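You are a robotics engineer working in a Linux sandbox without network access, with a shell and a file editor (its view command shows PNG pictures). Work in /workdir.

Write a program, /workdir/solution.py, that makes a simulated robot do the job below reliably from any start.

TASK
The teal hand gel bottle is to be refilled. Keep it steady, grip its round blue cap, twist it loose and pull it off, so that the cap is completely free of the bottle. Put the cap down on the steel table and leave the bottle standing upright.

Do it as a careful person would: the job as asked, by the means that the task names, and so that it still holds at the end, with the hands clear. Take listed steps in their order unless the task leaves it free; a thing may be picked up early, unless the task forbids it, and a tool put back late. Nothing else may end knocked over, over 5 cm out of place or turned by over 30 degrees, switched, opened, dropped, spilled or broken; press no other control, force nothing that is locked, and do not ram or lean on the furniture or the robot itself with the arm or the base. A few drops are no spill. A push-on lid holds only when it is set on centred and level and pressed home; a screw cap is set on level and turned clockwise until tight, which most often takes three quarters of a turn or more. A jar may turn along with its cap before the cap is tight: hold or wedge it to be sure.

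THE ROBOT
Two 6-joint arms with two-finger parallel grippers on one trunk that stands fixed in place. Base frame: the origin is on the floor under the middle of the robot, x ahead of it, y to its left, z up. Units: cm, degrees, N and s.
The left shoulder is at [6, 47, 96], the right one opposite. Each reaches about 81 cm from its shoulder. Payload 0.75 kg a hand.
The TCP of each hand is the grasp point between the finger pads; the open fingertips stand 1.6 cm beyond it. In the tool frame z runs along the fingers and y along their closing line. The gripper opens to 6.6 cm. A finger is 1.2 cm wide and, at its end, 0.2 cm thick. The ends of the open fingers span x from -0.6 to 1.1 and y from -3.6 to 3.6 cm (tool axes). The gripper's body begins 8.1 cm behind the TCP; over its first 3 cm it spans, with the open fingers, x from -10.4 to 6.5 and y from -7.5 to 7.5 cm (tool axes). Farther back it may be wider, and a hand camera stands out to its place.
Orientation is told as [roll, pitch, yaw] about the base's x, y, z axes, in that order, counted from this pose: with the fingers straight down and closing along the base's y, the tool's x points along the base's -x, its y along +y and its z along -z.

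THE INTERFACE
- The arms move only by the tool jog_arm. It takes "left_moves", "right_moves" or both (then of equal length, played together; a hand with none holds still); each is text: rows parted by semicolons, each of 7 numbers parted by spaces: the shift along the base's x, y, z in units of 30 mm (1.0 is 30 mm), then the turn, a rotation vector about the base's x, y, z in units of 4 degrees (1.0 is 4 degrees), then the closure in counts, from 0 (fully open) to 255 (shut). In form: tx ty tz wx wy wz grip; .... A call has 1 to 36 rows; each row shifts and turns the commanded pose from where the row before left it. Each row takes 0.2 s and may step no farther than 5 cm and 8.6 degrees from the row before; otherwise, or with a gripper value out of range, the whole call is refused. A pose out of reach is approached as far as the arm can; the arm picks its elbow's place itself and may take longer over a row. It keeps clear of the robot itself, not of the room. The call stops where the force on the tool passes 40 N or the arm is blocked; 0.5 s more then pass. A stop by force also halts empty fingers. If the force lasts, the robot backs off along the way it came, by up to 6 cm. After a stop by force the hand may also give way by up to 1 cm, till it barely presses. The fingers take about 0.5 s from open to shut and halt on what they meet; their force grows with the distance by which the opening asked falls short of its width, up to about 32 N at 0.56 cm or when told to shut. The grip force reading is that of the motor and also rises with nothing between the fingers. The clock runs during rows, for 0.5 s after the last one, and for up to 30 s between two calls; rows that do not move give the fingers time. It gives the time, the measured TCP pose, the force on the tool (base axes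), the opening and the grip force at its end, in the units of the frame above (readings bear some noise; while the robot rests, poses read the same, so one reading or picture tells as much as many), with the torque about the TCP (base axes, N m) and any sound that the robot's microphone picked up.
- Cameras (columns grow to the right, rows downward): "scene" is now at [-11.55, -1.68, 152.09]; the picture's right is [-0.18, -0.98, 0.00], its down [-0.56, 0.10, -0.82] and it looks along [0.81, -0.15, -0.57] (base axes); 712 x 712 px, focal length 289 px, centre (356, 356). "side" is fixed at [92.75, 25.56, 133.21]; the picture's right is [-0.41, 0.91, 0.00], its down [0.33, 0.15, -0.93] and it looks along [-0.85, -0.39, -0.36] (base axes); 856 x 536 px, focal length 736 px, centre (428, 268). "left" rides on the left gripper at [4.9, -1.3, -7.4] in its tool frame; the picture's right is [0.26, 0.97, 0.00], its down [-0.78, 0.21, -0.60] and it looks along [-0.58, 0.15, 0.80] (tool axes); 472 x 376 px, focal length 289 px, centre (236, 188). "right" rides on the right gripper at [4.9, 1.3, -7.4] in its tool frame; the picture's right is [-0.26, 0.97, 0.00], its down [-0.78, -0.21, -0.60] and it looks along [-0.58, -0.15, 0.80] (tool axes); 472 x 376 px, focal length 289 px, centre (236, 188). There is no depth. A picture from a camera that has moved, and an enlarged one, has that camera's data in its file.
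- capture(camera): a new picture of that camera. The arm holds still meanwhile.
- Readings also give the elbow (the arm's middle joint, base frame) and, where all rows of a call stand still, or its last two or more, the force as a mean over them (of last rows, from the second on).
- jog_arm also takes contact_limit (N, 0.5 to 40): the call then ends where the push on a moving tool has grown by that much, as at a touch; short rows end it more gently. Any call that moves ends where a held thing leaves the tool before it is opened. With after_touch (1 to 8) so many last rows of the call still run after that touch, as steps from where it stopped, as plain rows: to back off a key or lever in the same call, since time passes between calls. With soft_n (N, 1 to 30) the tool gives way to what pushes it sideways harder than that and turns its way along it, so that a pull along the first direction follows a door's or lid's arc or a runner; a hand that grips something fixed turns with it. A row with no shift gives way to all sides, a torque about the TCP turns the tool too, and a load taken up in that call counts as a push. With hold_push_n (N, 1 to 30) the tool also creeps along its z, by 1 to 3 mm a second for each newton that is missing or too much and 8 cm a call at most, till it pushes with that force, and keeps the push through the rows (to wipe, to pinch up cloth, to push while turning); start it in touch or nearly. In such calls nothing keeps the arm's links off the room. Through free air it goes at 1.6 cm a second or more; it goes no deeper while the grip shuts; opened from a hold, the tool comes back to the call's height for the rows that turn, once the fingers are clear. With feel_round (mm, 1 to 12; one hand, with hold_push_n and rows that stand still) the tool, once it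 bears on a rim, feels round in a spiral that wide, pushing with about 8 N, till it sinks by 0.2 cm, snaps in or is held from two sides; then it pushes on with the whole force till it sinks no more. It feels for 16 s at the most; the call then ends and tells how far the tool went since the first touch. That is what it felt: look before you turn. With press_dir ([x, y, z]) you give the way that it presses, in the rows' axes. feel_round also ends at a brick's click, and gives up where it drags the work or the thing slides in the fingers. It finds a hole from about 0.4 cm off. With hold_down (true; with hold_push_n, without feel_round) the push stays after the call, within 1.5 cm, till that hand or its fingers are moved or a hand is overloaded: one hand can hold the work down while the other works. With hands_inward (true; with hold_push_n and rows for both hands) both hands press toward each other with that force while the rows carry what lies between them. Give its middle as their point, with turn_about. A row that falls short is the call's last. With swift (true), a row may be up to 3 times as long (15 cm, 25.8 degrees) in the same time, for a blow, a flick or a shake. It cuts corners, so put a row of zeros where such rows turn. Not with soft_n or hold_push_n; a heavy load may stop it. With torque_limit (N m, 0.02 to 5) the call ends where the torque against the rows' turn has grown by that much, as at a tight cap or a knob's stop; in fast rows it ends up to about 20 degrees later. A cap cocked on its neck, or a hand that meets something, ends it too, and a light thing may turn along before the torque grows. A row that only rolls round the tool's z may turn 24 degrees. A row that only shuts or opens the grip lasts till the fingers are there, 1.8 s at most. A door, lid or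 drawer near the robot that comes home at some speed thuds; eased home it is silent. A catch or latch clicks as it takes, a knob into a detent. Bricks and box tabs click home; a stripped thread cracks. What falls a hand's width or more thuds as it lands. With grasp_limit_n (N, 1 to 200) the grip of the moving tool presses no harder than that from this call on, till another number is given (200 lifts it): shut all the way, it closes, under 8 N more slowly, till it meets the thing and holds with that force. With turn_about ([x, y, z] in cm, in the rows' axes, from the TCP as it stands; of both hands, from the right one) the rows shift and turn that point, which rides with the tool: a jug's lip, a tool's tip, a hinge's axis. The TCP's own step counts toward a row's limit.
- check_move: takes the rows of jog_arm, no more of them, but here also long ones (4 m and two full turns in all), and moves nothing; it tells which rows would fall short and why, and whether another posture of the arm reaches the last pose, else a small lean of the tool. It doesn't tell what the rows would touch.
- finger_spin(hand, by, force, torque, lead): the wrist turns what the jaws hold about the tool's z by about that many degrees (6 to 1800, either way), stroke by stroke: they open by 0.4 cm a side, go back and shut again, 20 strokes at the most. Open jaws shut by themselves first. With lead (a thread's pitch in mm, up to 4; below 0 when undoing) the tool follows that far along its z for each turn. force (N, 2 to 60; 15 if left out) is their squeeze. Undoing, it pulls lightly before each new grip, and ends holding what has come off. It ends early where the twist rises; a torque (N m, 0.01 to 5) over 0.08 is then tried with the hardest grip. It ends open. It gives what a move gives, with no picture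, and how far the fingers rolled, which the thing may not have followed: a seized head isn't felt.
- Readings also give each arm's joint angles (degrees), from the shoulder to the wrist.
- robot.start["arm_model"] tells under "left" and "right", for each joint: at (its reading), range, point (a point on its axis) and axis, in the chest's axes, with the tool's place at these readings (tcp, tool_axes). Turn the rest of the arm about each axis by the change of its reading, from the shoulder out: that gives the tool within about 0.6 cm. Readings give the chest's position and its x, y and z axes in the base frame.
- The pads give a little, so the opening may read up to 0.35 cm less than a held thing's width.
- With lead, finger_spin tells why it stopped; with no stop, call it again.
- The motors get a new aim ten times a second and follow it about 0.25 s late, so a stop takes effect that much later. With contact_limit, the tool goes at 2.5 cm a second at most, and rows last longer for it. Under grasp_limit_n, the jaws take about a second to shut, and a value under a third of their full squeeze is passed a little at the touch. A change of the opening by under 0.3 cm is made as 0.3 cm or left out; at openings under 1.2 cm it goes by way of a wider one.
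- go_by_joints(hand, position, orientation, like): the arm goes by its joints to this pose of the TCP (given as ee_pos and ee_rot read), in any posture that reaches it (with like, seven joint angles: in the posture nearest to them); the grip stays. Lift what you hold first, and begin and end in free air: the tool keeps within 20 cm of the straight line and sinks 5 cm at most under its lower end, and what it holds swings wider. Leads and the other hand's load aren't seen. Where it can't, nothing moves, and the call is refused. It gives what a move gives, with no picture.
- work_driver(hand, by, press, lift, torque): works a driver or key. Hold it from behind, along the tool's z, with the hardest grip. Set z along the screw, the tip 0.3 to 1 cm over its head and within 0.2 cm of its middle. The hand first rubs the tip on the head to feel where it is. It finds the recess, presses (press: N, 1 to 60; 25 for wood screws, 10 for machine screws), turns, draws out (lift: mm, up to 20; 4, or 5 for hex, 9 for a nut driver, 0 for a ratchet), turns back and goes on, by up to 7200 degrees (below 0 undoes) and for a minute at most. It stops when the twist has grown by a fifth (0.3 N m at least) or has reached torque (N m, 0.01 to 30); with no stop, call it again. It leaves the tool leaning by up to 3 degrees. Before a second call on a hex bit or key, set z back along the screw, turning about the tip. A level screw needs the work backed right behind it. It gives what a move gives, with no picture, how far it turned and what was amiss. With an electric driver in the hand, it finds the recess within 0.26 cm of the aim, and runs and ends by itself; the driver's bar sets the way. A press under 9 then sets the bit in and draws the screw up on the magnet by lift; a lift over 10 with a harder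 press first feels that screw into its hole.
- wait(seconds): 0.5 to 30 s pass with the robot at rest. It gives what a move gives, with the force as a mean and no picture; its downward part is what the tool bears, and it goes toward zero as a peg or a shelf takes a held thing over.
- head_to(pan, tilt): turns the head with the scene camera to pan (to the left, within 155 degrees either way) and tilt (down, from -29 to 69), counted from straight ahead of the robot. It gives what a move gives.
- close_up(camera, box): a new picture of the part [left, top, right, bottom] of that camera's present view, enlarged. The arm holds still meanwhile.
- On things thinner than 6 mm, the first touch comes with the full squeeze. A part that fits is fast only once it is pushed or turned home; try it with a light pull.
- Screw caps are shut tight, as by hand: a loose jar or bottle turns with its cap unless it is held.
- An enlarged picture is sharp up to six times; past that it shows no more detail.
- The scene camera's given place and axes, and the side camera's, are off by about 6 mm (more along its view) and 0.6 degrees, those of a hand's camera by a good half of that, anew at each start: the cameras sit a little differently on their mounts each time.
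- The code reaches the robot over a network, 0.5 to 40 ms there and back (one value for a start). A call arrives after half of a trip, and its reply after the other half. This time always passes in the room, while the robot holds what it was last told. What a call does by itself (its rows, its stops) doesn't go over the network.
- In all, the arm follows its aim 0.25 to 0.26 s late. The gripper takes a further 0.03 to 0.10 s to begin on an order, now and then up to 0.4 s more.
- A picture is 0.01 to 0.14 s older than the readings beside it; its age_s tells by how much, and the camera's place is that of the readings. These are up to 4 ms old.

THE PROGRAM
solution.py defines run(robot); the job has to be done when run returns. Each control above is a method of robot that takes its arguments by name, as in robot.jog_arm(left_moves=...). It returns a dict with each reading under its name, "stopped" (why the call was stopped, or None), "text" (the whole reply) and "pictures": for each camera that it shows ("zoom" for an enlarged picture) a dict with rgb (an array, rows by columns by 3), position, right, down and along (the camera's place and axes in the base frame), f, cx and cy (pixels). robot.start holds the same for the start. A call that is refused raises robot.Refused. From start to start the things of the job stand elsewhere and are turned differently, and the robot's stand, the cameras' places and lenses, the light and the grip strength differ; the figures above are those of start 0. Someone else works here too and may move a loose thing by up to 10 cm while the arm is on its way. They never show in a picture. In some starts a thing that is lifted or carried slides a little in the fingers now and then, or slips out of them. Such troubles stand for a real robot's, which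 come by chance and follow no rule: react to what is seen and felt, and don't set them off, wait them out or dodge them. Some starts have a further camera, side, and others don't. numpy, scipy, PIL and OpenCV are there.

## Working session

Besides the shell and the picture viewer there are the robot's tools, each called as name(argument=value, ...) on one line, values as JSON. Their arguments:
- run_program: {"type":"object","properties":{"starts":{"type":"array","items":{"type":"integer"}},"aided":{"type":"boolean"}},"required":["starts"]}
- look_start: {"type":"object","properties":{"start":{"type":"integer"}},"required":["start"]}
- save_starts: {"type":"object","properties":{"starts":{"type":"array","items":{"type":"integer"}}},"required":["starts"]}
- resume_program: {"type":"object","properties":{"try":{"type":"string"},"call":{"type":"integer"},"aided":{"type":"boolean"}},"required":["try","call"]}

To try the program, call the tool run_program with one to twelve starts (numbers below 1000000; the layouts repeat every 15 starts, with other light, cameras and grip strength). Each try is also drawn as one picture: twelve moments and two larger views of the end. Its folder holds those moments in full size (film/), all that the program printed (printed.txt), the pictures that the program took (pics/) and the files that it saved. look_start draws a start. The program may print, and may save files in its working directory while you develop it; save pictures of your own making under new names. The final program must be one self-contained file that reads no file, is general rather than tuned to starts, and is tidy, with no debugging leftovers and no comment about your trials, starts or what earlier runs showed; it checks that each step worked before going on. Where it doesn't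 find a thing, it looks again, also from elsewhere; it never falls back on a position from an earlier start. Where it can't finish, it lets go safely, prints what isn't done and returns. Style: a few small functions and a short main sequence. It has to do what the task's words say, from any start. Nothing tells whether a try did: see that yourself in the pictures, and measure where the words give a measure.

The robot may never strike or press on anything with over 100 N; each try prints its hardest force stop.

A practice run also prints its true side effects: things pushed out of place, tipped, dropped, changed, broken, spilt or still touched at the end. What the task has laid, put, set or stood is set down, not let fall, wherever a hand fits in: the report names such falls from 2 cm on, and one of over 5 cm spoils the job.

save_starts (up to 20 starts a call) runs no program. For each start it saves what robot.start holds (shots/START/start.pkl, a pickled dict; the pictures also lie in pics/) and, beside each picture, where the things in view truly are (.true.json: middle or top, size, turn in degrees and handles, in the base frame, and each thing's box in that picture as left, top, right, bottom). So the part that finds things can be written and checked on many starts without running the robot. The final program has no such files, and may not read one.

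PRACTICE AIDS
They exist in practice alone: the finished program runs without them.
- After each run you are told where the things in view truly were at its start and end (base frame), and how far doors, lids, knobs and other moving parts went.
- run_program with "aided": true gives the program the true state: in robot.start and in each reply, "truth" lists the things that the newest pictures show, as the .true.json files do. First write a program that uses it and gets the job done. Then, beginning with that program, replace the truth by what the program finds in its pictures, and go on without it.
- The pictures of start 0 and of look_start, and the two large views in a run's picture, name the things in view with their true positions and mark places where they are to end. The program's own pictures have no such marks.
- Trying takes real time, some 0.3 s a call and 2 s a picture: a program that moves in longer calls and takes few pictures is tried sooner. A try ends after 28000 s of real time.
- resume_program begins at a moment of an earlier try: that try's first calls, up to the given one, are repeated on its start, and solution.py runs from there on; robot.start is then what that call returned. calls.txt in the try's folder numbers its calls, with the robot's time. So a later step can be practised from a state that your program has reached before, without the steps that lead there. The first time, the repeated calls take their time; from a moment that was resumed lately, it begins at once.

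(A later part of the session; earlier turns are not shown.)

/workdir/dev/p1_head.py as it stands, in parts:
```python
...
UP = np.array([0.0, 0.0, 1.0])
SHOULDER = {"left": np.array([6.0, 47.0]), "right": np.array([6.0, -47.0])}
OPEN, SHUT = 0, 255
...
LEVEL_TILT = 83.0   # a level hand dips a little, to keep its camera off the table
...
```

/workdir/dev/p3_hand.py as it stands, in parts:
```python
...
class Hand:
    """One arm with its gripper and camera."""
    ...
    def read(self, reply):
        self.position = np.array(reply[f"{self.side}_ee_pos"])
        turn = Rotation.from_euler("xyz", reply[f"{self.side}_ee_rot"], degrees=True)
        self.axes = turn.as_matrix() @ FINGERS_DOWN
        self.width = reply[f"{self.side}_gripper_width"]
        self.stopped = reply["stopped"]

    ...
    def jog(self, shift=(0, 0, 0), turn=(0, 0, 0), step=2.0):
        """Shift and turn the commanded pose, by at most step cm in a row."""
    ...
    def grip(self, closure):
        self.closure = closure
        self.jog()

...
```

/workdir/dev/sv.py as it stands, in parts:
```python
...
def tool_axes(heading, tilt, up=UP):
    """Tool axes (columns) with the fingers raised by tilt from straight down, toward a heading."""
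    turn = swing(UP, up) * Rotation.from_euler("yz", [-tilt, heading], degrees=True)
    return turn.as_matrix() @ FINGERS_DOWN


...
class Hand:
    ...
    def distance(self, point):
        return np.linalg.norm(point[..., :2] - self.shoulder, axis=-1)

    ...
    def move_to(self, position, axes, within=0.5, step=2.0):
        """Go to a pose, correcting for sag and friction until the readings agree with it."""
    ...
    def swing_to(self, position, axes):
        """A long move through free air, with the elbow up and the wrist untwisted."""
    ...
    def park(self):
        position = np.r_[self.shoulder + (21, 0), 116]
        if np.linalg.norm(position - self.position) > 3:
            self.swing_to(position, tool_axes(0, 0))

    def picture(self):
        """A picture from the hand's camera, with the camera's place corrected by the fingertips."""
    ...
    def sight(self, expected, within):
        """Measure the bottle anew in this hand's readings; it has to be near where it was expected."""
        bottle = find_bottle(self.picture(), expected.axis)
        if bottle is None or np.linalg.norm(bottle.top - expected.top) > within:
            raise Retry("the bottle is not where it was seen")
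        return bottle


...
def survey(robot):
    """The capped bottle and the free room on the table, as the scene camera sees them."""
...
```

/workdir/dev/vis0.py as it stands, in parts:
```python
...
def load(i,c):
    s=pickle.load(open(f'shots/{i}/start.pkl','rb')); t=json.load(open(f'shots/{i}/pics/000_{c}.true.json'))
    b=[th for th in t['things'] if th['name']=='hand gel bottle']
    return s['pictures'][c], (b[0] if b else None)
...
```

```bash
cd /workdir && cat dev/p3_hand.py dev/p4_job.py dev/wrap.py dev/build.sh
```

```text
# ---------------------------------------------------------------- moving

def tool_axes(heading, tilt, up=UP):
    """Tool axes (columns) with the fingers raised by tilt from straight down, toward a heading."""
    turn = swing(UP, up) * Rotation.from_euler("yz", [-tilt, heading], degrees=True)
    return turn.as_matrix() @ FINGERS_DOWN


def turn_between(start, end):
    return Rotation.from_matrix(end @ start.T).as_rotvec(degrees=True)


class Hand:
    """One arm with its gripper and camera."""

    def __init__(self, robot, side):
        self.robot, self.side = robot, side
        self.shoulder = SHOULDER[side]
        self.sign = np.sign(self.shoulder[1])
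        self.closure = OPEN
        self.camera_shift = None
        self.read(robot.start)
        self.aimed_axes = self.axes

    def read(self, reply):
        self.position = np.array(reply[f"{self.side}_ee_pos"])
        turn = Rotation.from_euler("xyz", reply[f"{self.side}_ee_rot"], degrees=True)
        self.axes = turn.as_matrix() @ FINGERS_DOWN
        self.width = reply[f"{self.side}_gripper_width"]
        self.stopped = reply["stopped"]

    def heading(self, point):
        dx, dy = point[:2] - self.shoulder
        return np.degrees(np.arctan2(dy, dx))

    def distance(self, point):
        return np.linalg.norm(point[..., :2] - self.shoulder, axis=-1)

    def jog(self, shift=(0, 0, 0), turn=(0, 0, 0), step=2.0):
        """Shift and turn the commanded pose, by at most step cm in a row."""
        count = int(np.clip(np.ceil(max(np.linalg.norm(shift) / step, np.linalg.norm(turn) / 8)), 1, 36))
        row = " ".join(f"{v:.4f}" for v in np.r_[np.divide(shift, 3), np.divide(turn, 4)] / count)
        self.read(self.robot.jog_arm(**{f"{self.side}_moves": ";".join([f"{row} {self.closure}"] * count)}))
        self.aimed_axes = Rotation.from_rotvec(turn, degrees=True).as_matrix() @ self.aimed_axes
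        if self.stopped:
            self.aimed_axes = self.axes

    def move_to(self, position, axes, within=0.5, step=2.0):
        """Go to a pose, correcting for sag and friction until the readings agree with it."""
        for _ in range(4):
            shift, turn = position - self.position, turn_between(self.axes, axes)
            if np.linalg.norm(shift) < within and np.linalg.norm(turn) < 1 + 3 * within:
                return
            self.jog(shift, turn, step)
        if np.linalg.norm(position - self.position) > within + 0.7:
            raise Retry(f"the {self.side} hand did not get where it should")

    def swing_to(self, position, axes):
        """A long move through free air, with the elbow up and the wrist untwisted."""
        angles = Rotation.from_matrix(axes @ FINGERS_DOWN).as_euler("xyz", degrees=True)
        like = [-self.sign * self.heading(position), 10, 0, 90, 0, 40, 0]
        self.read(self.robot.go_by_joints(hand=self.side, position=position.tolist(),
                                          orientation=angles.tolist(), like=[float(a) for a in like]))
        self.aimed_axes = axes
        if self.stopped:
            raise Retry(f"the {self.side} arm was stopped on its way")

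    def roll(self, angle):
        """Turn the last joint alone; counter-clockwise from above if the fingers point down."""
        self.jog(turn=-angle * self.aimed_axes[:, 2])

    def grip(self, closure):
        self.closure = closure
        self.jog()

    def park(self):
        position = np.r_[self.shoulder + (21, 0), 116]
        if np.linalg.norm(position - self.position) > 3:
            self.swing_to(position, tool_axes(0, 0))

    def picture(self):
        """A picture from the hand's camera, with the camera's place corrected by the fingertips."""
        pic = self.robot.capture(camera=self.side)["pictures"][self.side]
        if self.closure == OPEN:
            shift = camera_offset(pic, self.position, self.axes)
            if self.camera_shift is None or shift[1] > self.camera_shift[1]:
                self.camera_shift = shift
        return {**pic, "position": pic["position"] + self.axes @ self.camera_shift[0]}

    def sight(self, expected, within):
        """Measure the bottle anew in this hand's readings; it has to be near where it was expected."""
        bottle = find_bottle(self.picture(), expected.axis)
        if bottle is None or np.linalg.norm(bottle.top - expected.top) > within:
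            raise Retry("the bottle is not where it was seen")
        return bottle


# ---------------------------------------------------------------- planning

def close_up(robot, pic, point, radius):
    """An enlarged picture of what lies around a point in the scene camera's view."""
    half = radius * pic["f"] / np.linalg.norm(point - pic["position"])
    box = (project(pic, point) + [[-half], [half]]).clip(0, np.array(pic["rgb"].shape[1::-1]))
    return robot.close_up(camera="scene", box=box.astype(int).ravel().tolist())["pictures"]["zoom"]


def scene_views(robot):
    for pan, tilt in ((0, 46), (30, 42), (-30, 42), (0, 30)):
        robot.head_to(pan=pan, tilt=tilt)
        yield robot.capture(camera="scene")["pictures"]["scene"]


def survey(robot):
    """The capped bottle and the free room on the table, as the scene camera sees them."""
    for pic in scene_views(robot):
        rough = find_bottle(pic, lean=0.01)
        bottle = rough and find_bottle(close_up(robot, pic, rough.top - 6 * UP, 13), lean=0.01)
        if bottle:
            return bottle, free_table(pic, bottle)
    raise Retry("no capped bottle is seen standing")


def cheapest(cost):
    cell = np.unravel_index(cost.argmin(), cost.shape)
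    return cost[cell], GRID[cell]


def beyond(value, limit):
    return np.maximum(value - limit, 0)


def work_spot(bottle, room, holder, turner):
    """The cost and place of the nearest free spot where these hands can hold and twist."""
    start = bottle.top[:2]
    travel = np.linalg.norm(GRID - start, axis=2)
    path = (start + np.linspace(0, 1, 12)[:, None, None, None] * (GRID - start) - GRID[0, 0]) / CELL
    path_room = ndimage.map_coordinates(room, np.moveaxis(path, -1, 0), order=1)
    return cheapest(travel + 20 * beyond(turner.distance(GRID), TWIST_REACH) + 20 * beyond(holder.distance(GRID), LEVEL_REACH)
                    + 20 * beyond(38, np.minimum(turner.distance(GRID), holder.distance(GRID)))
                    + 2 * beyond(8, room) ** 2 + 10 * beyond(4.5, path_room).mean(0))


def cap_spot(bottle, room, holder, turner):
    """A free place on the table for the cap, near the bottle but clear of it and of the holding hand."""
    gap = np.linalg.norm(GRID - bottle.top[:2], axis=2)
    wrist = bottle.top[:2] + 12 * unit(holder.shoulder - bottle.top[:2])
    return cheapest(gap + 20 * beyond(14, gap) + 20 * beyond(22, np.linalg.norm(GRID - wrist, axis=2))
                    + 20 * beyond(turner.distance(GRID), TWIST_REACH) + 20 * beyond(25, turner.distance(GRID))
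                    + beyond(12, room) ** 2 / 2)[1]


# ---------------------------------------------------------------- the steps

def level_pose(hand, bottle, back, height, tilt=LEVEL_TILT):
    """A pose that points at the bottle's axis from the hand's shoulder, at a height over the cap's top."""
    heading = hand.heading(bottle.top)
    forward = tool_axes(heading, 90, bottle.axis)[:, 2]
    return bottle.top - back * forward + height * bottle.axis, tool_axes(heading, tilt, bottle.axis)


def reach_in(hand, bottle):
    """Bring the open fingers in from the side until they are on either side of the cap."""
    if hand.axes[2, 2] < -0.7:
        hand.swing_to(*level_pose(hand, bottle, 16, 9, 65))
        hand.move_to(*level_pose(hand, bottle, 15, 3, 65), within=1.5)
        bottle = hand.sight(bottle, 4.5)
    hand.move_to(*level_pose(hand, bottle, 7, -1.2))
    bottle = hand.sight(bottle, 2.5)
    hand.move_to(*level_pose(hand, bottle, 0.3, -0.6), within=0.3, step=1.5)
    return hand.sight(bottle, 1.5)


def back_out(hand):
    """Open the hand and draw it clear: a level hand backward first, an upright one straight up."""
    hand.grip(OPEN)
    if hand.axes[2, 2] > -0.7:
        hand.jog(1.5 * UP, step=1)
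        hand.jog(-10 * hand.axes[:, 2])
    hand.jog(max(1, 107 - hand.position[2]) * UP)


def carry(hand, bottle, spot):
    """Take the bottle by its cap, carry it just above the table, and stand it on the spot."""
    hand.move_to(*level_pose(hand, bottle, 0.3, -0.6), within=0.2)
    hand.grip(SHUT)
    if not 2.4 < hand.width < 3.3:
        raise Retry("the fingers missed the cap")
    goal = Pose(np.r_[spot, bottle.top[2]], bottle.axis)
    turn = Rotation.from_euler("z", hand.heading(goal.top) - hand.heading(bottle.top), degrees=True)
    goal = Pose(goal.top, turn.apply(goal.axis))
    start, axes = hand.position, turn.as_matrix() @ hand.axes
    end = goal.top + turn.apply(start - bottle.top)
    hand.move_to(start + 1.3 * UP, hand.axes, step=0.5)
    hand.move_to(end + 1.3 * UP, axes, within=0.6, step=1.2)
    hand.jog((end[2] - 0.7 - hand.position[2]) * UP, step=0.4)
    hand.grip(OPEN)
    return goal


def hold(hand, bottle):
    """Pinch the bottle's shoulder and bear down on it lightly."""
    hand.move_to(*level_pose(hand, bottle, 0.4, -2.4), within=0.2, step=1)
    hand.move_to(*level_pose(hand, bottle, 0.4, -3.5), within=0.15, step=0.5)
    hand.grip(SHUT)
    hand.jog(-0.4 * UP)
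    if not 4.5 < hand.width < 6.5:
        raise Retry("the fingers missed the bottle's shoulder")


def grip_cap(hand, bottle):
    """Centre the upright hand over the cap, with its wrist wound back for a stroke, and shut it."""
    heading = hand.heading(bottle.top) + 78 * hand.sign - STROKE / 2
    for height, within, doubt in ((4, 0.5, 3.5), (0.3, 0.2, 1.5), (0.3, 0.12, None)):
        axes = tool_axes(heading, 0, bottle.axis)
        hand.move_to(bottle.top + height * bottle.axis - 0.1 * axes[:, 0], axes, within)
        if doubt:
            bottle = hand.sight(bottle, doubt)
    hand.grip(SHUT)
    if not 2.4 < hand.width < 3.3:
        raise Retry("the fingers missed the cap")
    return bottle


def run(robot):
    hands = [Hand(robot, side) for side in SHOULDER]
    for hand in hands:
        hand.park()
    bottle, room = survey(robot)
    plans = [(*work_spot(bottle, room, *pair), *pair) for pair in (hands, hands[::-1])]
    _, spot, holder, turner = min(plans, key=lambda plan: plan[0])
    print("PLAN", [(round(p[0], 1), p[1], p[2].side) for p in plans])
    seen = reach_in(holder, bottle)
    if np.linalg.norm(spot - bottle.top[:2]) > 2:
        seen = reach_in(holder, carry(holder, seen, spot + seen.top[:2] - bottle.top[:2]))
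        bottle = Pose(np.r_[spot, bottle.top[2]], UP)
    hold(holder, seen)
    turner.move_to(bottle.top + 7 * UP, tool_axes(turner.heading(bottle.top) + 78 * turner.sign - STROKE / 2, 0), 1.5)
    seen = bottle
    for stroke in range(3):
        if stroke:
            turner.grip(OPEN)
            turner.jog(4 * UP)
            turner.roll(-STROKE)
        seen = grip_cap(turner, seen)
        turner.roll(STROKE / 2)
        turner.roll(STROKE / 2)
    z = turner.position[2]
    for k in range(3):
        turner.jog(0.7 * seen.axis, step=0.3)
    turner.picture(); holder.picture()
    turner.jog(2 * seen.axis, step=0.5)
    place = cap_spot(bottle, room, holder, turner)
    place = np.r_[place, z - 10.4]
    axes = tool_axes(turner.heading(place) + 150 * turner.sign, 0, seen.axis)
    turner.move_to(np.r_[place[:2], turner.position[2]], axes, 1.5)
    turner.move_to(place + 1.5 * UP, axes)
    turner.jog((place[2] - 0.7 - turner.position[2]) * UP, step=0.4)
    back_out(turner)
    back_out(holder)
    for hand in hands:
        hand.park()
    next(scene_views(robot))


# ---- development logging
import sys as _sys, time as _time
np.set_printoptions(precision=2, suppress=True, linewidth=220)
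class _Log:
    def __init__(s, robot): s._r, s.start, s.Refused, s.n = robot, robot.start, robot.Refused, 0
    def __getattr__(s, name):
        def call(**kw):
            f=_sys._getframe(1); names=[]
            while f and f.f_code.co_name not in ('_run','run'): names.append(f.f_code.co_name); f=f.f_back
            s.n+=1
            try: r=getattr(s._r,name)(**kw)
            except Exception as e: print(s.n,name,'REFUSED',e); raise
            if name in ('jog_arm','go_by_joints'):
                h=kw.get('hand') or ('left' if 'left_moves' in kw else 'right'); o='right' if h=='left' else 'left'
                F=np.linalg.norm(r[h+'_contact_force']); t=''
                if 'truth' in r:
                    d={x['name']:x for x in r['truth']}
                    t=' | '.join(f"{k[:3]} {d[k]['centre']} {d[k]['yaw']:.0f} {d[k]['tilt']}" for k in('hand gel bottle','lid') if k in d)
                extra=[l for l in r['text'].split('head pan')[-1].split('\n')[1:] if l and not l.startswith(('stopped','force stops')) and 'stopped in' not in l]
                print(f"{s.n} {r['time']:.0f}s {'<'.join(n for n in names if n!='jog')[:34]} {h[0].upper()} {np.array(r[h+'_ee_pos'])} q6 {r[h+'_joint angles'][6]:.0f} F{F:.0f} w{r[h+'_gripper_width']:.2f} o:z{r[o+'_ee_pos'][2]:.2f} w{r[o+'_gripper_width']:.2f} {t}",*(['STOP',r['stopped']] if r['stopped'] else []),*extra)
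            return r
        return call
_find=find_bottle
def find_bottle(pic,*a,**k):
    b=_find(pic,*a,**k); print('   see',None if b is None else (b.top,np.degrees(b.axis[:2]))); return b
_off=camera_offset
def camera_offset(*a):
    o=_off(*a); print('   cam',o[0],round(float(o[1]),2)); return o
_run=run
def run(robot): _run(_Log(robot))
cd /workdir; cat dev/p1_head.py dev/p2_vision.py dev/p3_hand.py dev/p4_job.py > dev/sv.py
if [ "$1" = clean ]; then cp dev/sv.py solution.py; else cat dev/sv.py dev/wrap.py > solution.py; echo 'print("."*1500)' | sed 's/^/def _pad(): /' >> solution.py; cat >> solution.py <<'F'
_run2=run
def run(robot):
    try: _run2(robot)
    finally: print(' '*3000)
F
fi
python3 -c "import solution"
```

```bash
cd /workdir && cat runs/008_start0/printed.txt | cut -c1-260 | head -80; ls runs/008_start0 runs/008_start0/film; cat runs/008_start0/calls.txt | head -60 | cut -c1-200
```

```text
1 2s swing_to<park L [ 27.55  46.87 115.6 ] q6 0 F16 w6.60 o:z112.18 w6.60 han [50.4, -4.3, 95.8] -51 0 | lid [50.4, -4.3, 101.1] -51 0
2 4s swing_to<park R [ 27.55 -46.86 115.65] q6 0 F14 w6.60 o:z115.56 w6.60 han [50.4, -4.3, 95.8] -51 0
   see (array([ 50.66,  -5.39, 102.25]), array([-0.,  0.]))
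   see (array([ 49.98,  -5.4 , 102.55]), array([-0.  ,  0.67]))
PLAN [(np.float64(112.6), array([ 37., -11.]), 'left'), (np.float64(23.5), array([36. , 13.5]), 'right')]
6 8s swing_to<reach_in R [ 38.41 -16.48 111.56] q6 3 F7 w6.60 o:z115.51 w6.60 han [50.4, -4.3, 95.8] -51 0 | lid [50.4, -4.3, 101.1] -51 0
7 9s move_to<reach_in R [ 38.97 -15.49 105.79] q6 2 F8 w6.60 o:z115.52 w6.60 han [50.4, -4.3, 95.8] -51 0 | lid [50.4, -4.3, 101.1] -51 0
   cam [ 0.02 -0.08  0.46] 0.8
   see (array([ 50.87,  -4.87, 102.51]), array([ 1.99, -0.07]))
9 11s move_to<reach_in R [ 45.33  -9.77 100.66] q6 1 F14 w6.60 o:z115.51 w6.60 han [50.4, -4.3, 95.8] -51 0 | lid [50.4, -4.3, 101.1] -51 0
10 12s move_to<reach_in R [ 45.86  -9.73 101.36] q6 2 F14 w6.60 o:z115.51 w6.60 han [50.4, -4.3, 95.8] -51 0 | lid [50.4, -4.3, 101.1] -51 0
   cam [ 0.04 -0.06  0.5 ] 0.55
   see (array([ 51.25,  -5.34, 102.62]), array([0.76, 0.68]))
12 14s move_to<reach_in R [ 50.98  -5.39 102.02] q6 0 F18 w6.60 o:z115.48 w6.60 han [50.4, -4.3, 95.8] -51 0 | lid [50.4, -4.3, 101.1] -51 0
   cam [ 0.02 -0.08  0.5 ] 0.54
   see (array([ 50.79,  -5.31, 102.44]), array([-1.44, -1.05]))
14 15s move_to<carry R [ 50.96  -5.43 102.34] q6 0 F8 w6.60 o:z115.48 w6.60 han [50.4, -4.3, 95.8] -51 0 | lid [50.4, -4.3, 101.1] -51 0
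15 15s move_to<carry R [ 50.75  -5.61 101.9 ] q6 -1 F8 w6.60 o:z115.48 w6.60 han [50.4, -4.3, 95.8] -51 0 | lid [50.4, -4.3, 101.1] -51 0
16 16s move_to<carry R [ 50.54  -5.49 101.81] q6 -1 F7 w6.60 o:z115.49 w6.60 han [50.4, -4.3, 95.8] -51 0 | lid [50.4, -4.3, 101.1] -51 0
17 17s grip<carry R [ 50.58  -5.52 101.72] q6 -1 F5 w2.71 o:z115.49 w6.60 han [50.4, -4.3, 95.8] -51 0 | lid [50.4, -4.3, 101.2] -51 0
18 18s move_to<carry R [ 50.56  -5.5  101.74] q6 -1 F5 w2.71 o:z115.49 w6.60 han [50.4, -4.3, 95.8] -51 0 | lid [50.4, -4.3, 101.2] -51 0
19 20s move_to<carry R [ 50.55  -5.42 101.77] q6 -1 F9 w2.70 o:z115.49 w6.60 han [50.3, -4.3, 95.8] -51 1 | lid [50.3, -4.3, 101.2] -51 1
20 21s move_to<carry R [ 50.55  -5.44 101.91] q6 -1 F12 w2.70 o:z115.54 w6.60 han [50.3, -4.3, 96.0] -51 1 | lid [50.3, -4.3, 101.3] -51 1
21 22s move_to<carry R [ 50.65  -5.57 102.96] q6 -2 F11 w2.70 o:z115.54 w6.60 han [50.6, -4.3, 97.0] -52 1 | lid [50.5, -4.3, 102.4] -52 1
22 25s move_to<carry R [ 44.82   1.79 106.2 ] q6 -3 F3 w0.00 o:z115.54 w6.60 han [53.4, 7.0, 93.4] -39 91 | lid [56.8, 11.1, 93.3] -39 91 STOP stopped in row 9 (right hand): the held thing left the tool; the commanded pose is now the measured one
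23 28s move_to<carry R [ 36.71  12.96 103.47] q6 -2 F20 w0.00 o:z115.57 w6.60 han [53.4, 7.0, 93.4] -39 91 | lid [56.8, 11.1, 93.3] -39 91
24 30s carry R [ 36.78  13.21 101.57] q6 -1 F8 w0.00 o:z115.59 w6.60 han [53.4, 7.0, 93.4] -39 91 | lid [56.8, 11.1, 93.3] -39 91
25 31s grip<carry R [ 36.8   13.2  101.57] q6 -2 F5 w6.57 o:z115.59 w6.60 han [53.4, 7.0, 93.4] -39 91 | lid [56.8, 11.1, 93.3] -39 91
26 32s move_to<reach_in R [33.65  7.66 98.76] q6 -0 F18 w6.57 o:z115.59 w6.60 han [53.4, 7.0, 93.4] -39 91 | lid [56.8, 11.1, 93.3] -39 91
27 33s move_to<reach_in R [ 33.54   7.52 101.03] q6 -0 F18 w6.57 o:z115.59 w6.60 han [53.4, 7.0, 93.4] -39 91 | lid [56.8, 11.1, 93.3] -39 91
   cam [ 0.06 -0.02  0.42] 0.68
   see None
                                                                                                                                                                                                                                                                    
Traceback (most recent call last):
  File "solution.py", line 513, in run
    try: _run2(robot)
         ~~~~~^^^^^^^
  File "solution.py", line 509, in run
    def run(robot): _run(_Log(robot))
                    ~~~~^^^^^^^^^^^^^
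  File "solution.py", line 449, in run
    seen = reach_in(holder, carry(holder, seen, spot + seen.top[:2] - bottle.top[:2]))
  File "solution.py", line 383, in reach_in
    bottle = hand.sight(bottle, 2.5)
  File "solution.py", line 309, in sight
    raise Retry("the bottle is not where it was seen")
<run_path>.Retry: the bottle is not where it was seen
runs/008_start0:
calls.txt
film
film.png
pics
printed.txt
solution.py

runs/008_start0/film:
00_0s.png
01_5s.png
02_5s.png
03_5s.png
04_11s.png
05_16s.png
06_16s.png
07_22s.png
08_28s.png
09_33s.png
10_33s.png
11_33s.png
1 1.9 s go_by_joints
2 3.8 s go_by_joints
3 5.0 s head_to
4 5.0 s capture
5 5.2 s close_up
6 8.0 s go_by_joints
7 9.2 s jog_arm
8 9.2 s capture
9 11.1 s jog_arm
10 11.9 s jog_arm
11 11.9 s capture
12 13.6 s jog_arm
13 13.7 s capture
14 14.6 s jog_arm
15 15.4 s jog_arm
16 16.1 s jog_arm
17 17.3 s jog_arm
18 18.4 s jog_arm
19 19.6 s jog_arm
20 20.7 s jog_arm
21 21.9 s jog_arm
22 24.6 s jog_arm
23 27.8 s jog_arm
24 29.7 s jog_arm
25 30.9 s jog_arm
26 32.3 s jog_arm
27 33.3 s jog_arm
28 33.3 s capture
```

```bash
cd /workdir && cat shots/0/pics/*scene.true.json 2>/dev/null || ls -R shots/0 | head; ls runs/005_start3; cat runs/005_start3/printed.txt | cut -c1-240 | head -90
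```

```text
{"time_s": 0.0, "things": [{"name": "hand gel bottle", "centre": [50.4, -4.3, 95.8], "size": [7.1, 7.1, 11.6], "yaw": -51.0, "tilt": 0, "foot_top_z": [90.0, 101.6], "box": [317, 384, 343, 418]}, {"name": "lid", "centre": [50.4, -4.3, 101.1], "size": [3.0, 3.0, 1.6], "yaw": -51.0, "tilt": 0, "foot_top_z": [100.3, 101.9], "box": [323, 375, 331, 387]}, {"name": "water bottle cap", "centre": [43.8, 45.5, 90.7], "size": [3.2, 3.2, 1.4], "yaw": -45.0, "tilt": 0, "foot_top_z": [90.0, 91.4], "box": [128, 446, 145, 460]}]}calls.txt
film
film.png
pics
printed.txt
solution.py
preload t 12.4 right [39.55, 8.86, 98.7] [-5.7, -88.3, 64.6] F [-2.2, -1.6, 11.0] T [-0.34, 0.28, 0.09] w 5.97 g 27.0 q [59.1, 33.5, 0.0, 94.4, 0.4, -36.1, -0.5] stop None
at t 17.9 left [40.16, 8.73, 102.28] [0.3, -0.3, -58.1] F [20.7, -22.0, 9.2] T [0.19, 0.29, -0.06] w 6.61 g 0.2 q [48.3, 33.5, 0.0, 47.8, -0.2, 98.4, -9.9] stop None
every row is in reach
every row is in reach
shut t 19.1 left [40.07, 8.71, 102.29] [0.2, -0.2, -58.2] F [-1.3, 1.8, -5.2] T [-0.44, -0.33, -0.02] w 2.84 g 27.6 q [48.4, 33.4, 0.0, 47.9, -0.2, 98.4, -9.8] stop None
 t 20.8 left [39.86, 8.7, 102.48] [1.7, -0.3, -16.9] F [-21.7, 23.6, -20.6] T [-0.71, -0.22, -0.07] w 2.84 g 27.9 q [49.1, 34.1, 0.0, 46.5, -1.6, 100.1, 31.9] stop None
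     H [39.44, 8.95, 98.86] [-4.8, -2.7, 9.0] 5.97 [('hand gel bottle', [40.1, 8.9, 95.9], -107.0, 1), ('lid', [40.0, 8.8, 101.3], -66.0, 1)] 
 t 22.0 left [39.83, 8.65, 102.44] [2.5, -0.6, -4.0] F [10.2, -12.8, 8.7] T [0.33, 0.16, 0.04] w 2.84 g 27.7 q [49.4, 35.0, 0.0, 45.0, -2.1, 101.4, 45.0] stop stopped in row 4 (left hand): the force on the tool passed its limit at 40 N (the
     H [39.42, 8.95, 98.93] [2.7, 2.1, 2.2] 5.89 [('hand gel bottle', [40.0, 9.0, 95.9], -107.0, 2), ('lid', [39.9, 8.8, 101.3], -53.0, 2)] ops so far: 1, the hardest at 40 N stopped in row 4 (left hand): the force on the tool passed its li
 t 24.2 left [39.75, 8.63, 102.53] [2.8, -1.7, 37.0] F [-0.3, 0.9, -1.2] T [0.2, 0.01, -0.06] w 2.84 g 27.6 q [49.4, 36.3, 0.0, 42.5, -1.9, 103.8, 86.0] stop None
     H [39.22, 9.12, 99.09] [-3.1, -1.3, 0.0] 5.77 [('hand gel bottle', [39.8, 9.1, 95.9], -107.0, 3), ('lid', [39.8, 8.8, 101.4], -12.0, 3)] ops so far: 1, the hardest at 40 N
 t 26.0 left [39.84, 8.66, 102.57] [2.1, -2.8, 79.0] F [-18.9, 22.5, -17.3] T [-0.41, -0.68, -0.07] w 2.84 g 28.4 q [48.9, 37.6, 0.0, 40.1, -0.9, 105.6, 127.7] stop None
     H [39.19, 9.14, 99.15] [0.2, 1.8, 0.1] 5.71 [('hand gel bottle', [39.8, 9.2, 95.9], -107.0, 4), ('lid', [39.9, 8.8, 101.4], 30.0, 4)] ops so far: 1, the hardest at 40 N
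pull t 27.3 left [39.92, 8.64, 102.92] [2.6, -3.1, 79.1] F [-21.3, 24.3, -22.6] T [-0.48, -0.69, -0.04] w 2.84 g 27.9 q [48.9, 39.0, 0.0, 37.0, -0.8, 108.0, 127.8] stop None
     H [39.16, 9.15, 99.56] [-1.0, 0.2, 1.5] 5.71 [('hand gel bottle', [39.8, 9.2, 96.3], -107.0, 4), ('lid', [40.0, 8.8, 101.8], 30.0, 4)]
back t 36.4 left [39.78, 8.53, 101.28] [-0.8, 0.4, -88.4] F [10.6, -12.1, 0.6] T [-0.11, -0.06, 0.03] w 5.05 g 0.1 q [48.6, 34.0, 0.0, 48.8, 0.3, 98.0, -39.8] stop None
[('hand gel bottle', [39.9, 9.0, 95.8], -107.0, 0), ('lid', [39.9, 9.0, 101.3], 29.0, 0)]
shut t 37.3 left [39.81, 8.55, 101.33] [-0.7, 0.4, -88.7] F [4.0, -3.9, 0.1] T [-0.1, -0.3, -0.11] w 2.96 g 27.4 q [48.6, 34.0, 0.0, 48.7, 0.2, 98.0, -40.2] stop None
 t 39.2 left [39.86, 8.67, 101.69] [1.1, 0.8, -47.1] F [-16.4, 17.7, -20.7] T [-0.38, -0.36, -0.08] w 2.84 g 28.2 q [49.0, 33.9, 0.0, 48.3, -1.1, 98.7, 1.6] stop None
     H [39.08, 9.18, 99.66] [-1.2, 2.4, 4.4] 5.1 [('hand gel bottle', [39.7, 9.2, 96.0], -107.0, 1), ('lid', [39.6, 9.2, 101.5], 74.0, 1)] ops so far: 1, the hardest at 40 N
 t 40.9 left [39.92, 8.92, 102.06] [2.6, -0.3, -4.8] F [-19.7, 24.3, -21.7] T [-0.5, -0.31, -0.08] w 2.81 g 28.5 q [49.1, 34.5, 0.0, 46.5, -2.1, 100.6, 44.0] stop None
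     H [39.09, 9.2, 100.0] [-1.5, 0.5, 5.2] 5.1 [('hand gel bottle', [39.7, 9.3, 96.3], -107.0, 3), ('lid', [39.5, 9.1, 101.9], 116.0, 3)] ops so far: 1, the hardest at 40 N
 t 42.7 left [40.04, 8.92, 102.19] [3.2, -2.0, 37.1] F [-19.8, 25.6, -22.0] T [-0.47, -0.48, -0.14] w 2.84 g 28.3 q [49.0, 36.6, 0.0, 42.7, -2.2, 103.8, 85.7] stop None
     H [39.33, 9.03, 100.13] [-0.3, 0.1, 4.3] 5.1 [('hand gel bottle', [40.0, 9.2, 96.3], -107.0, 6), ('lid', [39.7, 8.8, 102.0], 158.0, 6)] ops so far: 1, the hardest at 40 N
 t 44.4 left [39.71, 8.65, 103.37] [1.7, -2.2, 79.1] F [2.4, -3.5, 6.8] T [0.36, 0.18, 0.01] w 2.84 g 27.8 q [48.9, 36.9, 0.0, 39.8, -0.6, 106.0, 127.8] stop None
     H [39.44, 9.0, 100.04] [0.6, -1.2, 3.9] 4.96 [('hand gel bottle', [40.2, 9.1, 96.1], -107.0, 7), ('lid', [39.6, 8.2, 103.1], -160.0, 6)] ops so far: 1, the hardest at 40 N
pull t 45.7 left [39.66, 8.68, 104.18] [1.7, -2.1, 79.2] F [-19.4, 21.7, -12.1] T [-0.23, -0.26, -0.03] w 2.84 g 28.2 q [48.9, 37.6, 0.0, 37.0, -0.6, 108.1, 128.0] stop None
     H [39.44, 9.0, 100.04] [-0.1, -0.6, 3.7] 4.93 [('hand gel bottle', [40.2, 9.1, 96.1], -107.0, 7), ('lid', [39.6, 8.3, 103.9], -160.0, 6)]
 t 47.6 left [39.59, 8.73, 107.16] [1.7, -2.1, 79.3] F [-13.5, 14.1, -8.0] T [-0.2, -0.27, 0.01] w 2.84 g 28.5 q [48.9, 43.9, 0.0, 19.1, -0.6, 119.6, 127.9] stop None
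[('hand gel bottle', [40.2, 9.1, 96.1], -107.0, 7), ('lid', [39.6, 8.4, 106.9], -160.0, 6)]
```

```bash
cd /workdir && ls runs/005_start3/film runs/005_start3/pics | head -40; cat dev/mont.py; cat dev/lib.py | head -80; python3 - <<'E'
import pickle
s=pickle.load(open('shots/0/start.pkl','rb'))
import json
print(json.dumps(s['arm_model']['left'],default=lambda a:a.tolist()))
E
```

```text
runs/005_start3/film:
00_12s.png
01_17s.png
02_17s.png
03_24s.png
04_31s.png
05_31s.png
06_36s.png
07_36s.png
08_43s.png
09_48s.png
10_48s.png
11_48s.png

runs/005_start3/pics:
023_zoom.json
023_zoom.png
051_side.json
051_side.png
052_zoom.json
052_zoom.png
054_left.json
054_left.png
055_right.json
055_right.png
056_side.json
056_side.png
057_zoom.json
057_zoom.png
import sys, cv2, numpy as np
# usage: mont.py cols height files...
cols,H=int(sys.argv[1]),int(sys.argv[2]); ims=[]
for f in sys.argv[3:]:
    im=cv2.imread(f); im=cv2.resize(im,(int(im.shape[1]*H/im.shape[0]),H),interpolation=cv2.INTER_AREA)
    cv2.putText(im,'/'.join(f.split('/')[-3:]).replace('pics/','')[-26:-4],(3,14),0,.45,(0,255,255),1); ims.append(im)
rows=[np.hstack(ims[k:k+cols]) for k in range(0,len(ims),cols)]
W=max(r.shape[1] for r in rows)
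cv2.imwrite('/tmp/a.png',np.vstack([cv2.copyMakeBorder(r,0,0,0,W-r.shape[1],0) for r in rows]))
import numpy as np, pickle, cv2
from scipy.spatial.transform import Rotation as Rot
np.set_printoptions(precision=2, suppress=True, linewidth=200)
R0=np.diag([-1.,1,-1])
def pose(r,h):
    return np.array(r[h+'_ee_pos'],float), Rot.from_euler('xyz',r[h+'_ee_rot'],degrees=True).as_matrix()@R0
def ori(yaw,tilt,roll=0):
    # tilt from straight down toward heading yaw; roll about tool z
    return Rot.from_euler('yz',[-tilt,yaw],degrees=True).as_matrix()@R0@Rot.from_euler('z',roll,degrees=True).as_matrix()
def eul(R): return Rot.from_matrix(R@R0).as_euler('xyz',degrees=True)
def rows(dp,dw,g,n):
    return ';'.join([' '.join('%.4f'%v for v in (*(np.array(dp)/3/n),*(np.array(dw)/4/n)))+' %d'%g]*n)
def show(r,h,tag=''):
    print(tag,'t',r['time'],h,r[h+'_ee_pos'],r[h+'_ee_rot'],'F',r[h+'_contact_force'],'T',r[h+'_torque'],'w',r[h+'_gripper_width'],'g',r[h+'_grasp_force'],'q',r[h+'_joint angles'],'stop',r['stopped'])
def truth(r,name):
    for t in r.get('truth',[]) if isinstance(r.get('truth'),list) else r.get('truth',{}).get('things',[]):
        if t['name']==name: return t
class Arm:
    def __init__(s,robot,h): s.robot,s.h,s.g,s.r=robot,h,0,robot.start
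    def jog(s,dp,dw=(0,0,0),step=2.0,**kw):
        n=int(max(1,np.ceil(np.linalg.norm(dp)/step),np.ceil(np.linalg.norm(dw)/7)))
        s.r=s.robot.jog_arm(**{s.h+'_moves':rows(dp,dw,s.g,n)},**kw); return s.r
    def to(s,p,R,it=1,tol=0.15,**kw):
        for i in range(it):
            q,Q=pose(s.r,s.h); dp=np.array(p)-q; dw=Rot.from_matrix(R@Q.T).as_rotvec(degrees=True)
            if i and np.linalg.norm(dp)<tol and np.linalg.norm(dw)<1: break
            s.jog(dp,dw,**kw)
        return s.r
    def joints(s,p,R,**kw):
        s.r=s.robot.go_by_joints(hand=s.h,position=[float(v) for v in p],orientation=[float(v) for v in eul(R)],**kw); return s.r
    def grip(s,g,**kw):
        s.g=g; return s.jog([0,0,0],**kw)
def zoom(robot,c,P,half):
    pic=robot.capture(camera=c)['pictures'][c]; d=np.array(P)-pic['position']; z=d@pic['along']
    u,v=pic['cx']+pic['f']*(d@pic['right'])/z,pic['cy']+pic['f']*(d@pic['down'])/z; k=half*pic['f']/z
    H,W=pic['rgb'].shape[:2]
    return robot.close_up(camera=c,box=[int(max(0,u-k)),int(max(0,v-k)),int(min(W,u+k)),int(min(H,v+k))])
def tr(r):
    return [(t['name'],t['centre'],t['yaw'],t['tilt']) for t in r['truth'] if t['name'] in('lid','hand gel bottle')]
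{"at": [59.76, 12.28, 0.0, 61.91, 0.02, 106.48, 59.69], "range": [[-175.0, 175.0], [-104.0, 70.0], [0.0, 0.0], [2.0, 178.0], [-175.0, 175.0], [-105.0, 126.0], [-175.0, 175.0]], "point": [[6.0, 47.0, -4.8], [6.0, 47.0, 0.0], [6.0, 47.0, 0.0], [12.14, 36.46, 28.05], [21.84, 19.84, 33.49], [26.68, 11.52, 36.22], [26.62, 11.63, 25.74]], "axis": [[0.0, 0.0, -1.0], [0.8639, 0.5036, 0.0], [0.0, 0.0, 0.0], [0.8639, 0.5036, 0.0], [-0.4846, 0.8312, -0.2724], [0.864, 0.5036, -0.0003], [0.0062, -0.01, 0.9999]], "slides": [false, false, false, false, false, false, false], "tcp": [26.57, 11.72, 16.25], "tool_axes": [[-1.0, 0.0005, 0.0054], [0.0006, 1.0, 0.01], [-0.0054, 0.01, -0.9999]]}
```

View /workdir/runs/008_start0/film.png

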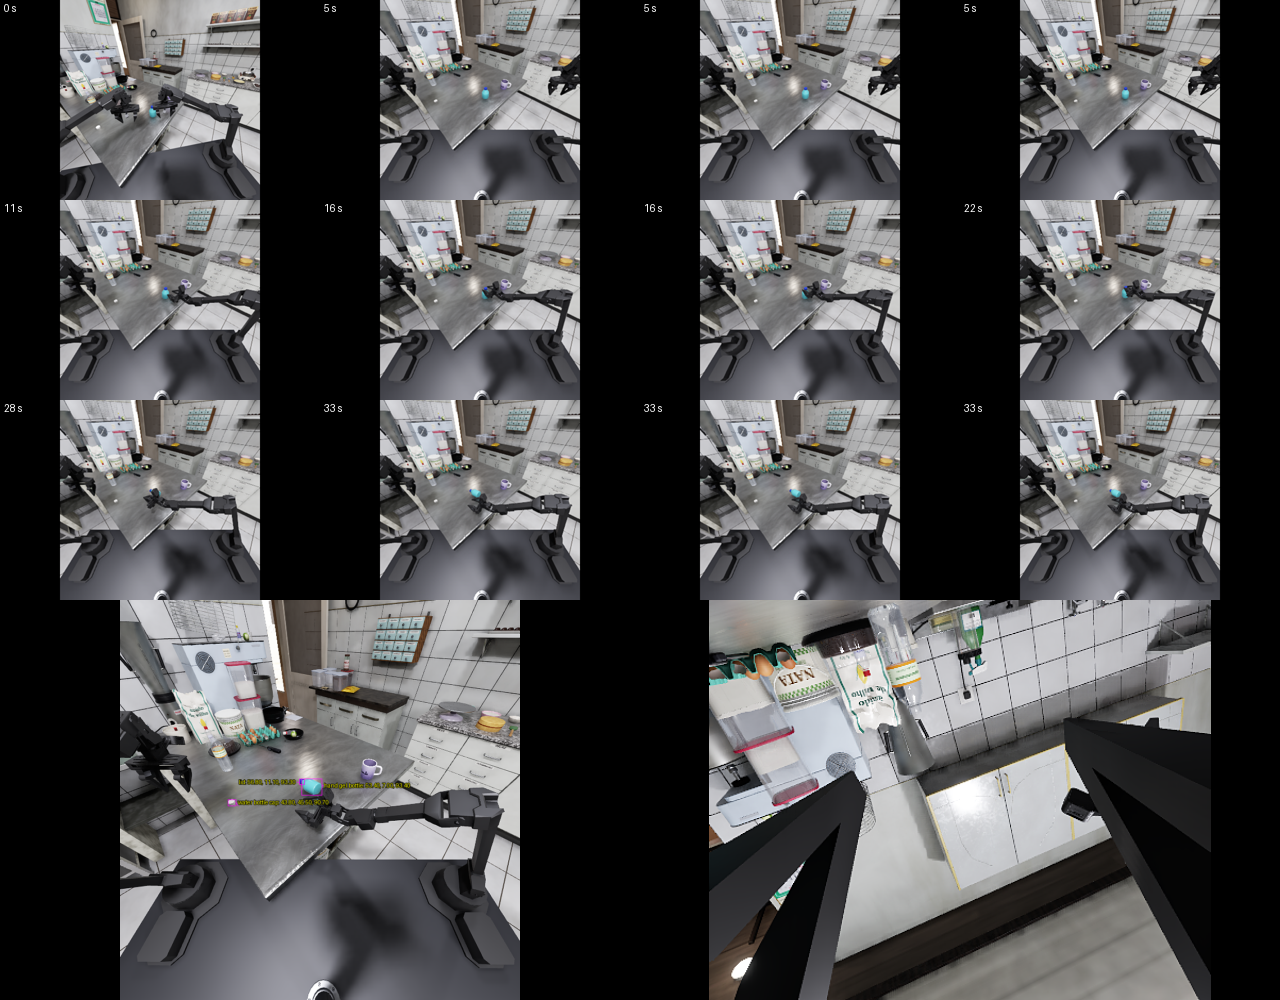

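```bash
cd /workdir && python3 - <<'E'
s=open('dev/wrap.py').read()
s=s.replace("F=np.linalg.norm(r[h+'_contact_force']); t=''","F=np.array(r[h+'_contact_force']).round().astype(int); t=''")
s=s.replace("q6 {r[h+'_joint angles'][6]:.0f} F{F:.0f}","q{np.array(r[h+'_joint angles'][3:]).round().astype(int)} F{F}")
open('dev/wrap.py','w').write(s)
E
cat > dev/exp.sh <<'E'
cd /workdir; cat dev/p1_head.py dev/p2_vision.py dev/p3_hand.py dev/p4_job.py $1 dev/wrap.py > solution.py
cat >> solution.py <<'F'
_run2=run
def run(robot):
    try: _run2(robot)
    finally: print(' '*3000)
F
python3 -c "import solution"
E
cat > dev/x1.py <<'E'
def run(robot):
    h=Hand(robot,'right'); h.closure=SHUT
    h.jog(1.5*UP,step=0.5)
    d=h.axes[:,1]*(1,1,0)
    for k in range(5):
        h.jog(2.5*d,step=0.5)
    h.jog(-1.0*d,step=0.5)
    h.jog(-1.0*UP,step=0.5)
    h.grip(OPEN)
    h.jog(-8*h.axes[:,2])
E
bash dev/exp.sh dev/x1.py
```

```text
(no output)
```

resume_program(try="008_start0", call=17, aided=true)

```text
start 0: the program ran to its end; ended at 30 s after 10 calls; force stops 0; side effects: teal bottle was pushed out of place; picture: runs/009_start0/film.png
truly, at the start (base frame, cm): hand gel bottle middle [50.4, -4.3, 95.8], turned -51.0 degrees; lid middle [50.4, -4.3, 101.1], turned -51.0 degrees; water bottle cap middle [43.8, 45.5, 90.7], turned -45.0 degrees
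truly, at the end (base frame, cm): hand gel bottle middle [42.6, 4.4, 95.8], turned -49.0 degrees; lid middle [42.6, 4.4, 101.1], turned -49.0 degrees; water bottle cap middle [43.8, 45.5, 90.7], turned -45.0 degrees; purple mug middle [65.1, -28.1, 94.6], turned -107.0 degrees
```

```bash
cd /workdir && cut -c1-250 runs/009_start0/printed.txt | head -20
```

```text
1 18s  R [ 50.59  -5.54 101.74] q[104   2 -30  -1] F[-1 -3 -5] w2.71 o:z115.52 w6.60 han [50.4, -4.3, 95.8] -51 0 | lid [50.4, -4.3, 101.2] -51 0
2 20s  R [ 48.93  -3.83 101.72] q[104   8 -30  -7] F[-3 -6 -5] w2.70 o:z115.52 w6.60 han [48.7, -2.7, 95.8] -51 1 | lid [48.7, -2.6, 101.2] -51 1
3 22s  R [ 46.93  -1.97 101.76] q[104  15 -30 -12] F[ -8 -12  -2] w2.70 o:z115.53 w6.60 han [46.7, -0.8, 95.9] -51 1 | lid [46.7, -0.7, 101.3] -51 1
4 23s  R [ 45.24  -0.16 102.19] q[103  22 -30 -18] F[ -8 -14   0] w2.75 o:z115.53 w6.60 han [45.1, 1.0, 95.9] -49 3 | lid [44.9, 1.1, 101.3] -49 3
5 25s  R [ 43.55   1.67 102.15] q[101  28 -31 -23] F[ -8 -15   1] w2.75 o:z115.54 w6.60 han [43.4, 2.8, 95.9] -49 3 | lid [43.2, 2.9, 101.3] -49 3
6 26s  R [ 41.85   3.59 102.1 ] q[ 99  34 -32 -29] F[ -7 -15   0] w2.75 o:z115.54 w6.60 han [41.7, 4.7, 95.9] -49 3 | lid [41.5, 4.8, 101.3] -49 3
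7 27s  R [ 42.47   3.26 102.26] q[ 99  32 -32 -27] F[0 4 0] w2.75 o:z115.55 w6.60 han [42.3, 4.4, 96.1] -49 3 | lid [42.1, 4.5, 101.4] -49 3
8 28s  R [ 42.4    3.24 102.1 ] q[100  31 -33 -25] F[1 3 6] w2.75 o:z115.55 w6.60 han [42.3, 4.5, 95.9] -49 3 | lid [42.0, 4.5, 101.3] -49 3
9 29s grip R [ 42.51   3.14 102.04] q[100  31 -33 -26] F[ 0 -1  3] w6.60 o:z115.56 w6.60 han [42.6, 4.4, 95.8] -49 0 | lid [42.6, 4.4, 101.1] -49 0
10 30s  R [ 37.01  -2.01 101.28] q[117  32 -39 -25] F[ 9 14 -5] w6.60 o:z115.56 w6.60 han [42.6, 4.4, 95.8] -49 0 | lid [42.6, 4.4, 101.1] -49 0
                                                                                                                                                                                                                                                          
```

```bash
cd /workdir && cat > dev/x2.py <<'E'
SLANT=58.0
def wrist_span(hand, bottle, heading, tilt):
    heading, tilt = np.radians(heading), np.radians(tilt)
    back = np.stack([np.cos(heading), np.sin(heading)], -1) * 20 * np.sin(tilt)
    return np.hypot(hand.distance(bottle.top[:2] - back), bottle.top[2] + 20 * np.cos(tilt) - 97)

def plan(bottle, holder, turner):
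    away = holder.heading(bottle.top) + turner.sign * np.arange(0, 31)
    hold_heading = away[max(0, (wrist_span(holder, bottle, away, LEVEL_TILT) < 51).sum() - 1)]
    sweep = turner.heading(bottle.top) + np.arange(-50, 51)
    ok = (wrist_span(turner, bottle, sweep, SLANT) < 54) & (abs(sweep - hold_heading) > 82)
    return hold_heading, sweep[ok][0], sweep[ok][-1]

def aim(bottle, heading, tilt, height, back=0.0):
    axes = tool_axes(heading, tilt, bottle.axis)
    forward = tool_axes(heading, 90, bottle.axis)[:, 2]
    return bottle.top + height * bottle.axis - back * forward - axes @ (0.35, 0, 0.1), axes

def run(robot):
    hands = [Hand(robot, side) for side in SHOULDER]
    for hand in hands:
        hand.park()
    bottle, room = survey(robot)
    turner, holder = sorted(hands, key=lambda h: h.distance(bottle.top))
    chi, first, last = plan(bottle, holder, turner)
    print("PLAN", turner.side, chi - holder.heading(bottle.top), first - turner.heading(bottle.top), last - turner.heading(bottle.top), wrist_span(holder, bottle, chi, LEVEL_TILT))
    holder.swing_to(*aim(bottle, chi, 65, 9, 16))
    holder.move_to(*aim(bottle, chi, 65, 3, 15), within=1.5)
    seen = holder.sight(bottle, 4.5)
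    holder.move_to(*aim(seen, chi, LEVEL_TILT, -1.5, 7))
    seen = holder.sight(seen, 2.5)
    holder.move_to(*aim(seen, chi, LEVEL_TILT, -1.5, 0.3), within=0.3, step=1.5)
    seen = holder.sight(seen, 1.5)
    holder.move_to(*aim(seen, chi, LEVEL_TILT, -3.9, 0.3), within=0.2, step=0.6)
    holder.grip(SHUT)
    holder.jog(-1.5 * UP, step=0.5)
    turner.swing_to(*aim(bottle, first, SLANT, 9, 12))
    turner.move_to(*aim(bottle, first, SLANT, 3, 8), within=1.5)
    seen = turner.sight(bottle, 4.5)
    for stroke in range(7):
        turner.move_to(*aim(seen, first, SLANT, 1.0), within=0.4)
        seen = turner.sight(seen, 2)
        turner.move_to(*aim(seen, first, SLANT, -0.5), within=0.2, step=1)
        turner.sight(seen, 2)
        turner.grip(SHUT)
        for k in range(2):
            turner.jog(turn=(last - first) / 2 * seen.axis)
        z, zh = turner.position[2], holder.position[2]
        if stroke == 0: robot.capture(camera='scene')
        if (stroke + 1) * (last - first) > 200:
            turner.jog(1.5 * UP, step=0.5)
            turner.jog(1.0 * UP, step=0.5)
            turner.picture()
            if turner.position[2] - z > 0.7 and holder.position[2] - zh < 0.3:
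                turner.jog(2.5 * UP, step=0.5)
                turner.picture(); holder.picture()
                break
            turner.jog(-2.5 * UP, step=0.5)
        turner.grip(OPEN)
        turner.jog(2 * UP)
        turner.jog(turn=(first - last) * seen.axis)
E
bash dev/exp.sh dev/x2.py
```

```text
(no output)
```

run_program(starts=[0,12], aided=true)

```text
start 0: the program crashed; ended at 25 s after 23 calls; force stops 0; side effects: teal bottle is still touched; picture: runs/010_start0/film.png
truly, at the start (base frame, cm): hand gel bottle middle [50.4, -4.3, 95.8], turned -51.0 degrees; lid middle [50.4, -4.3, 101.1], turned -51.0 degrees; water bottle cap middle [43.8, 45.5, 90.7], turned -45.0 degrees
truly, at the end (base frame, cm): hand gel bottle middle [50.2, -3.7, 95.8], turned -53.0 degrees; lid middle [50.2, -3.7, 101.2], turned -53.0 degrees; purple mug middle [65.1, -28.1, 94.6], turned -107.0 degrees; oven mitt middle [49.7, 4.2, 56.8], turned -33.0 degrees
                                                                                                                                                                                                                                                                                                                                                                                                                                                                                                                                                                                                                                                                                                                                                                                                                                                                                                                                                                                                                                                                                                                                                                                                                                                                                                                                                                                                                                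                                                                                                                                                                                                                                                                                                                                                                                                                                                               
Traceback (most recent call last):
  File "solution.py", line 573, in run
    try: _run2(robot)
         ~~~~~^^^^^^^
  File "solution.py", line 570, in run
    def run(robot): _run(_Log(robot))
                    ~~~~^^^^^^^^^^^^^
  File "solution.py", line 516, in run
    seen = turner.sight(bottle, 4.5)
  File "solution.py", line 309, in sight
    raise Retry("the bottle is not where it was seen")
<run_path>.Retry: the bottle is not where it was seen

start 12: the program crashed; ended at 12 s after 12 calls; force stops 0; side effects: none; picture: runs/010_start12/film.png
truly, at the start (base frame, cm): hand gel bottle middle [55.2, -12.6, 95.8], turned -55.0 degrees; lid middle [55.2, -12.6, 101.1], turned -55.0 degrees
truly, at the end (base frame, cm): hand gel bottle middle [55.2, -12.6, 95.8], turned -55.0 degrees; lid middle [55.2, -12.6, 101.1], turned -55.0 degrees
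                                                                                                                                                                                                                                                                                                                                                                                                                                                                                                                                                                                                                                                                                                                                                                                                                                                                                                                                                                                                                                                                                                                                                                                                                                                                                                                                                                                                                                                                                                                                                                                                                                                                                                                                                                                            
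Traceback (most recent call last):
  File "solution.py", line 573, in run
    try: _run2(robot)
         ~~~~~^^^^^^^
  File "solution.py", line 570, in run
    def run(robot): _run(_Log(robot))
                    ~~~~^^^^^^^^^^^^^
  File "solution.py", line 507, in run
    holder.move_to(*aim(seen, chi, LEVEL_TILT, -1.5, 7))
    ~~~~~~~~~~~~~~^^^^^^^^^^^^^^^^^^^^^^^^^^^^^^^^^^^^^^
  File "solution.py", line 271, in move_to
    raise Retry(f"the {self.side} hand did not get where it should")
<run_path>.Retry: the left hand did not get where it should
```

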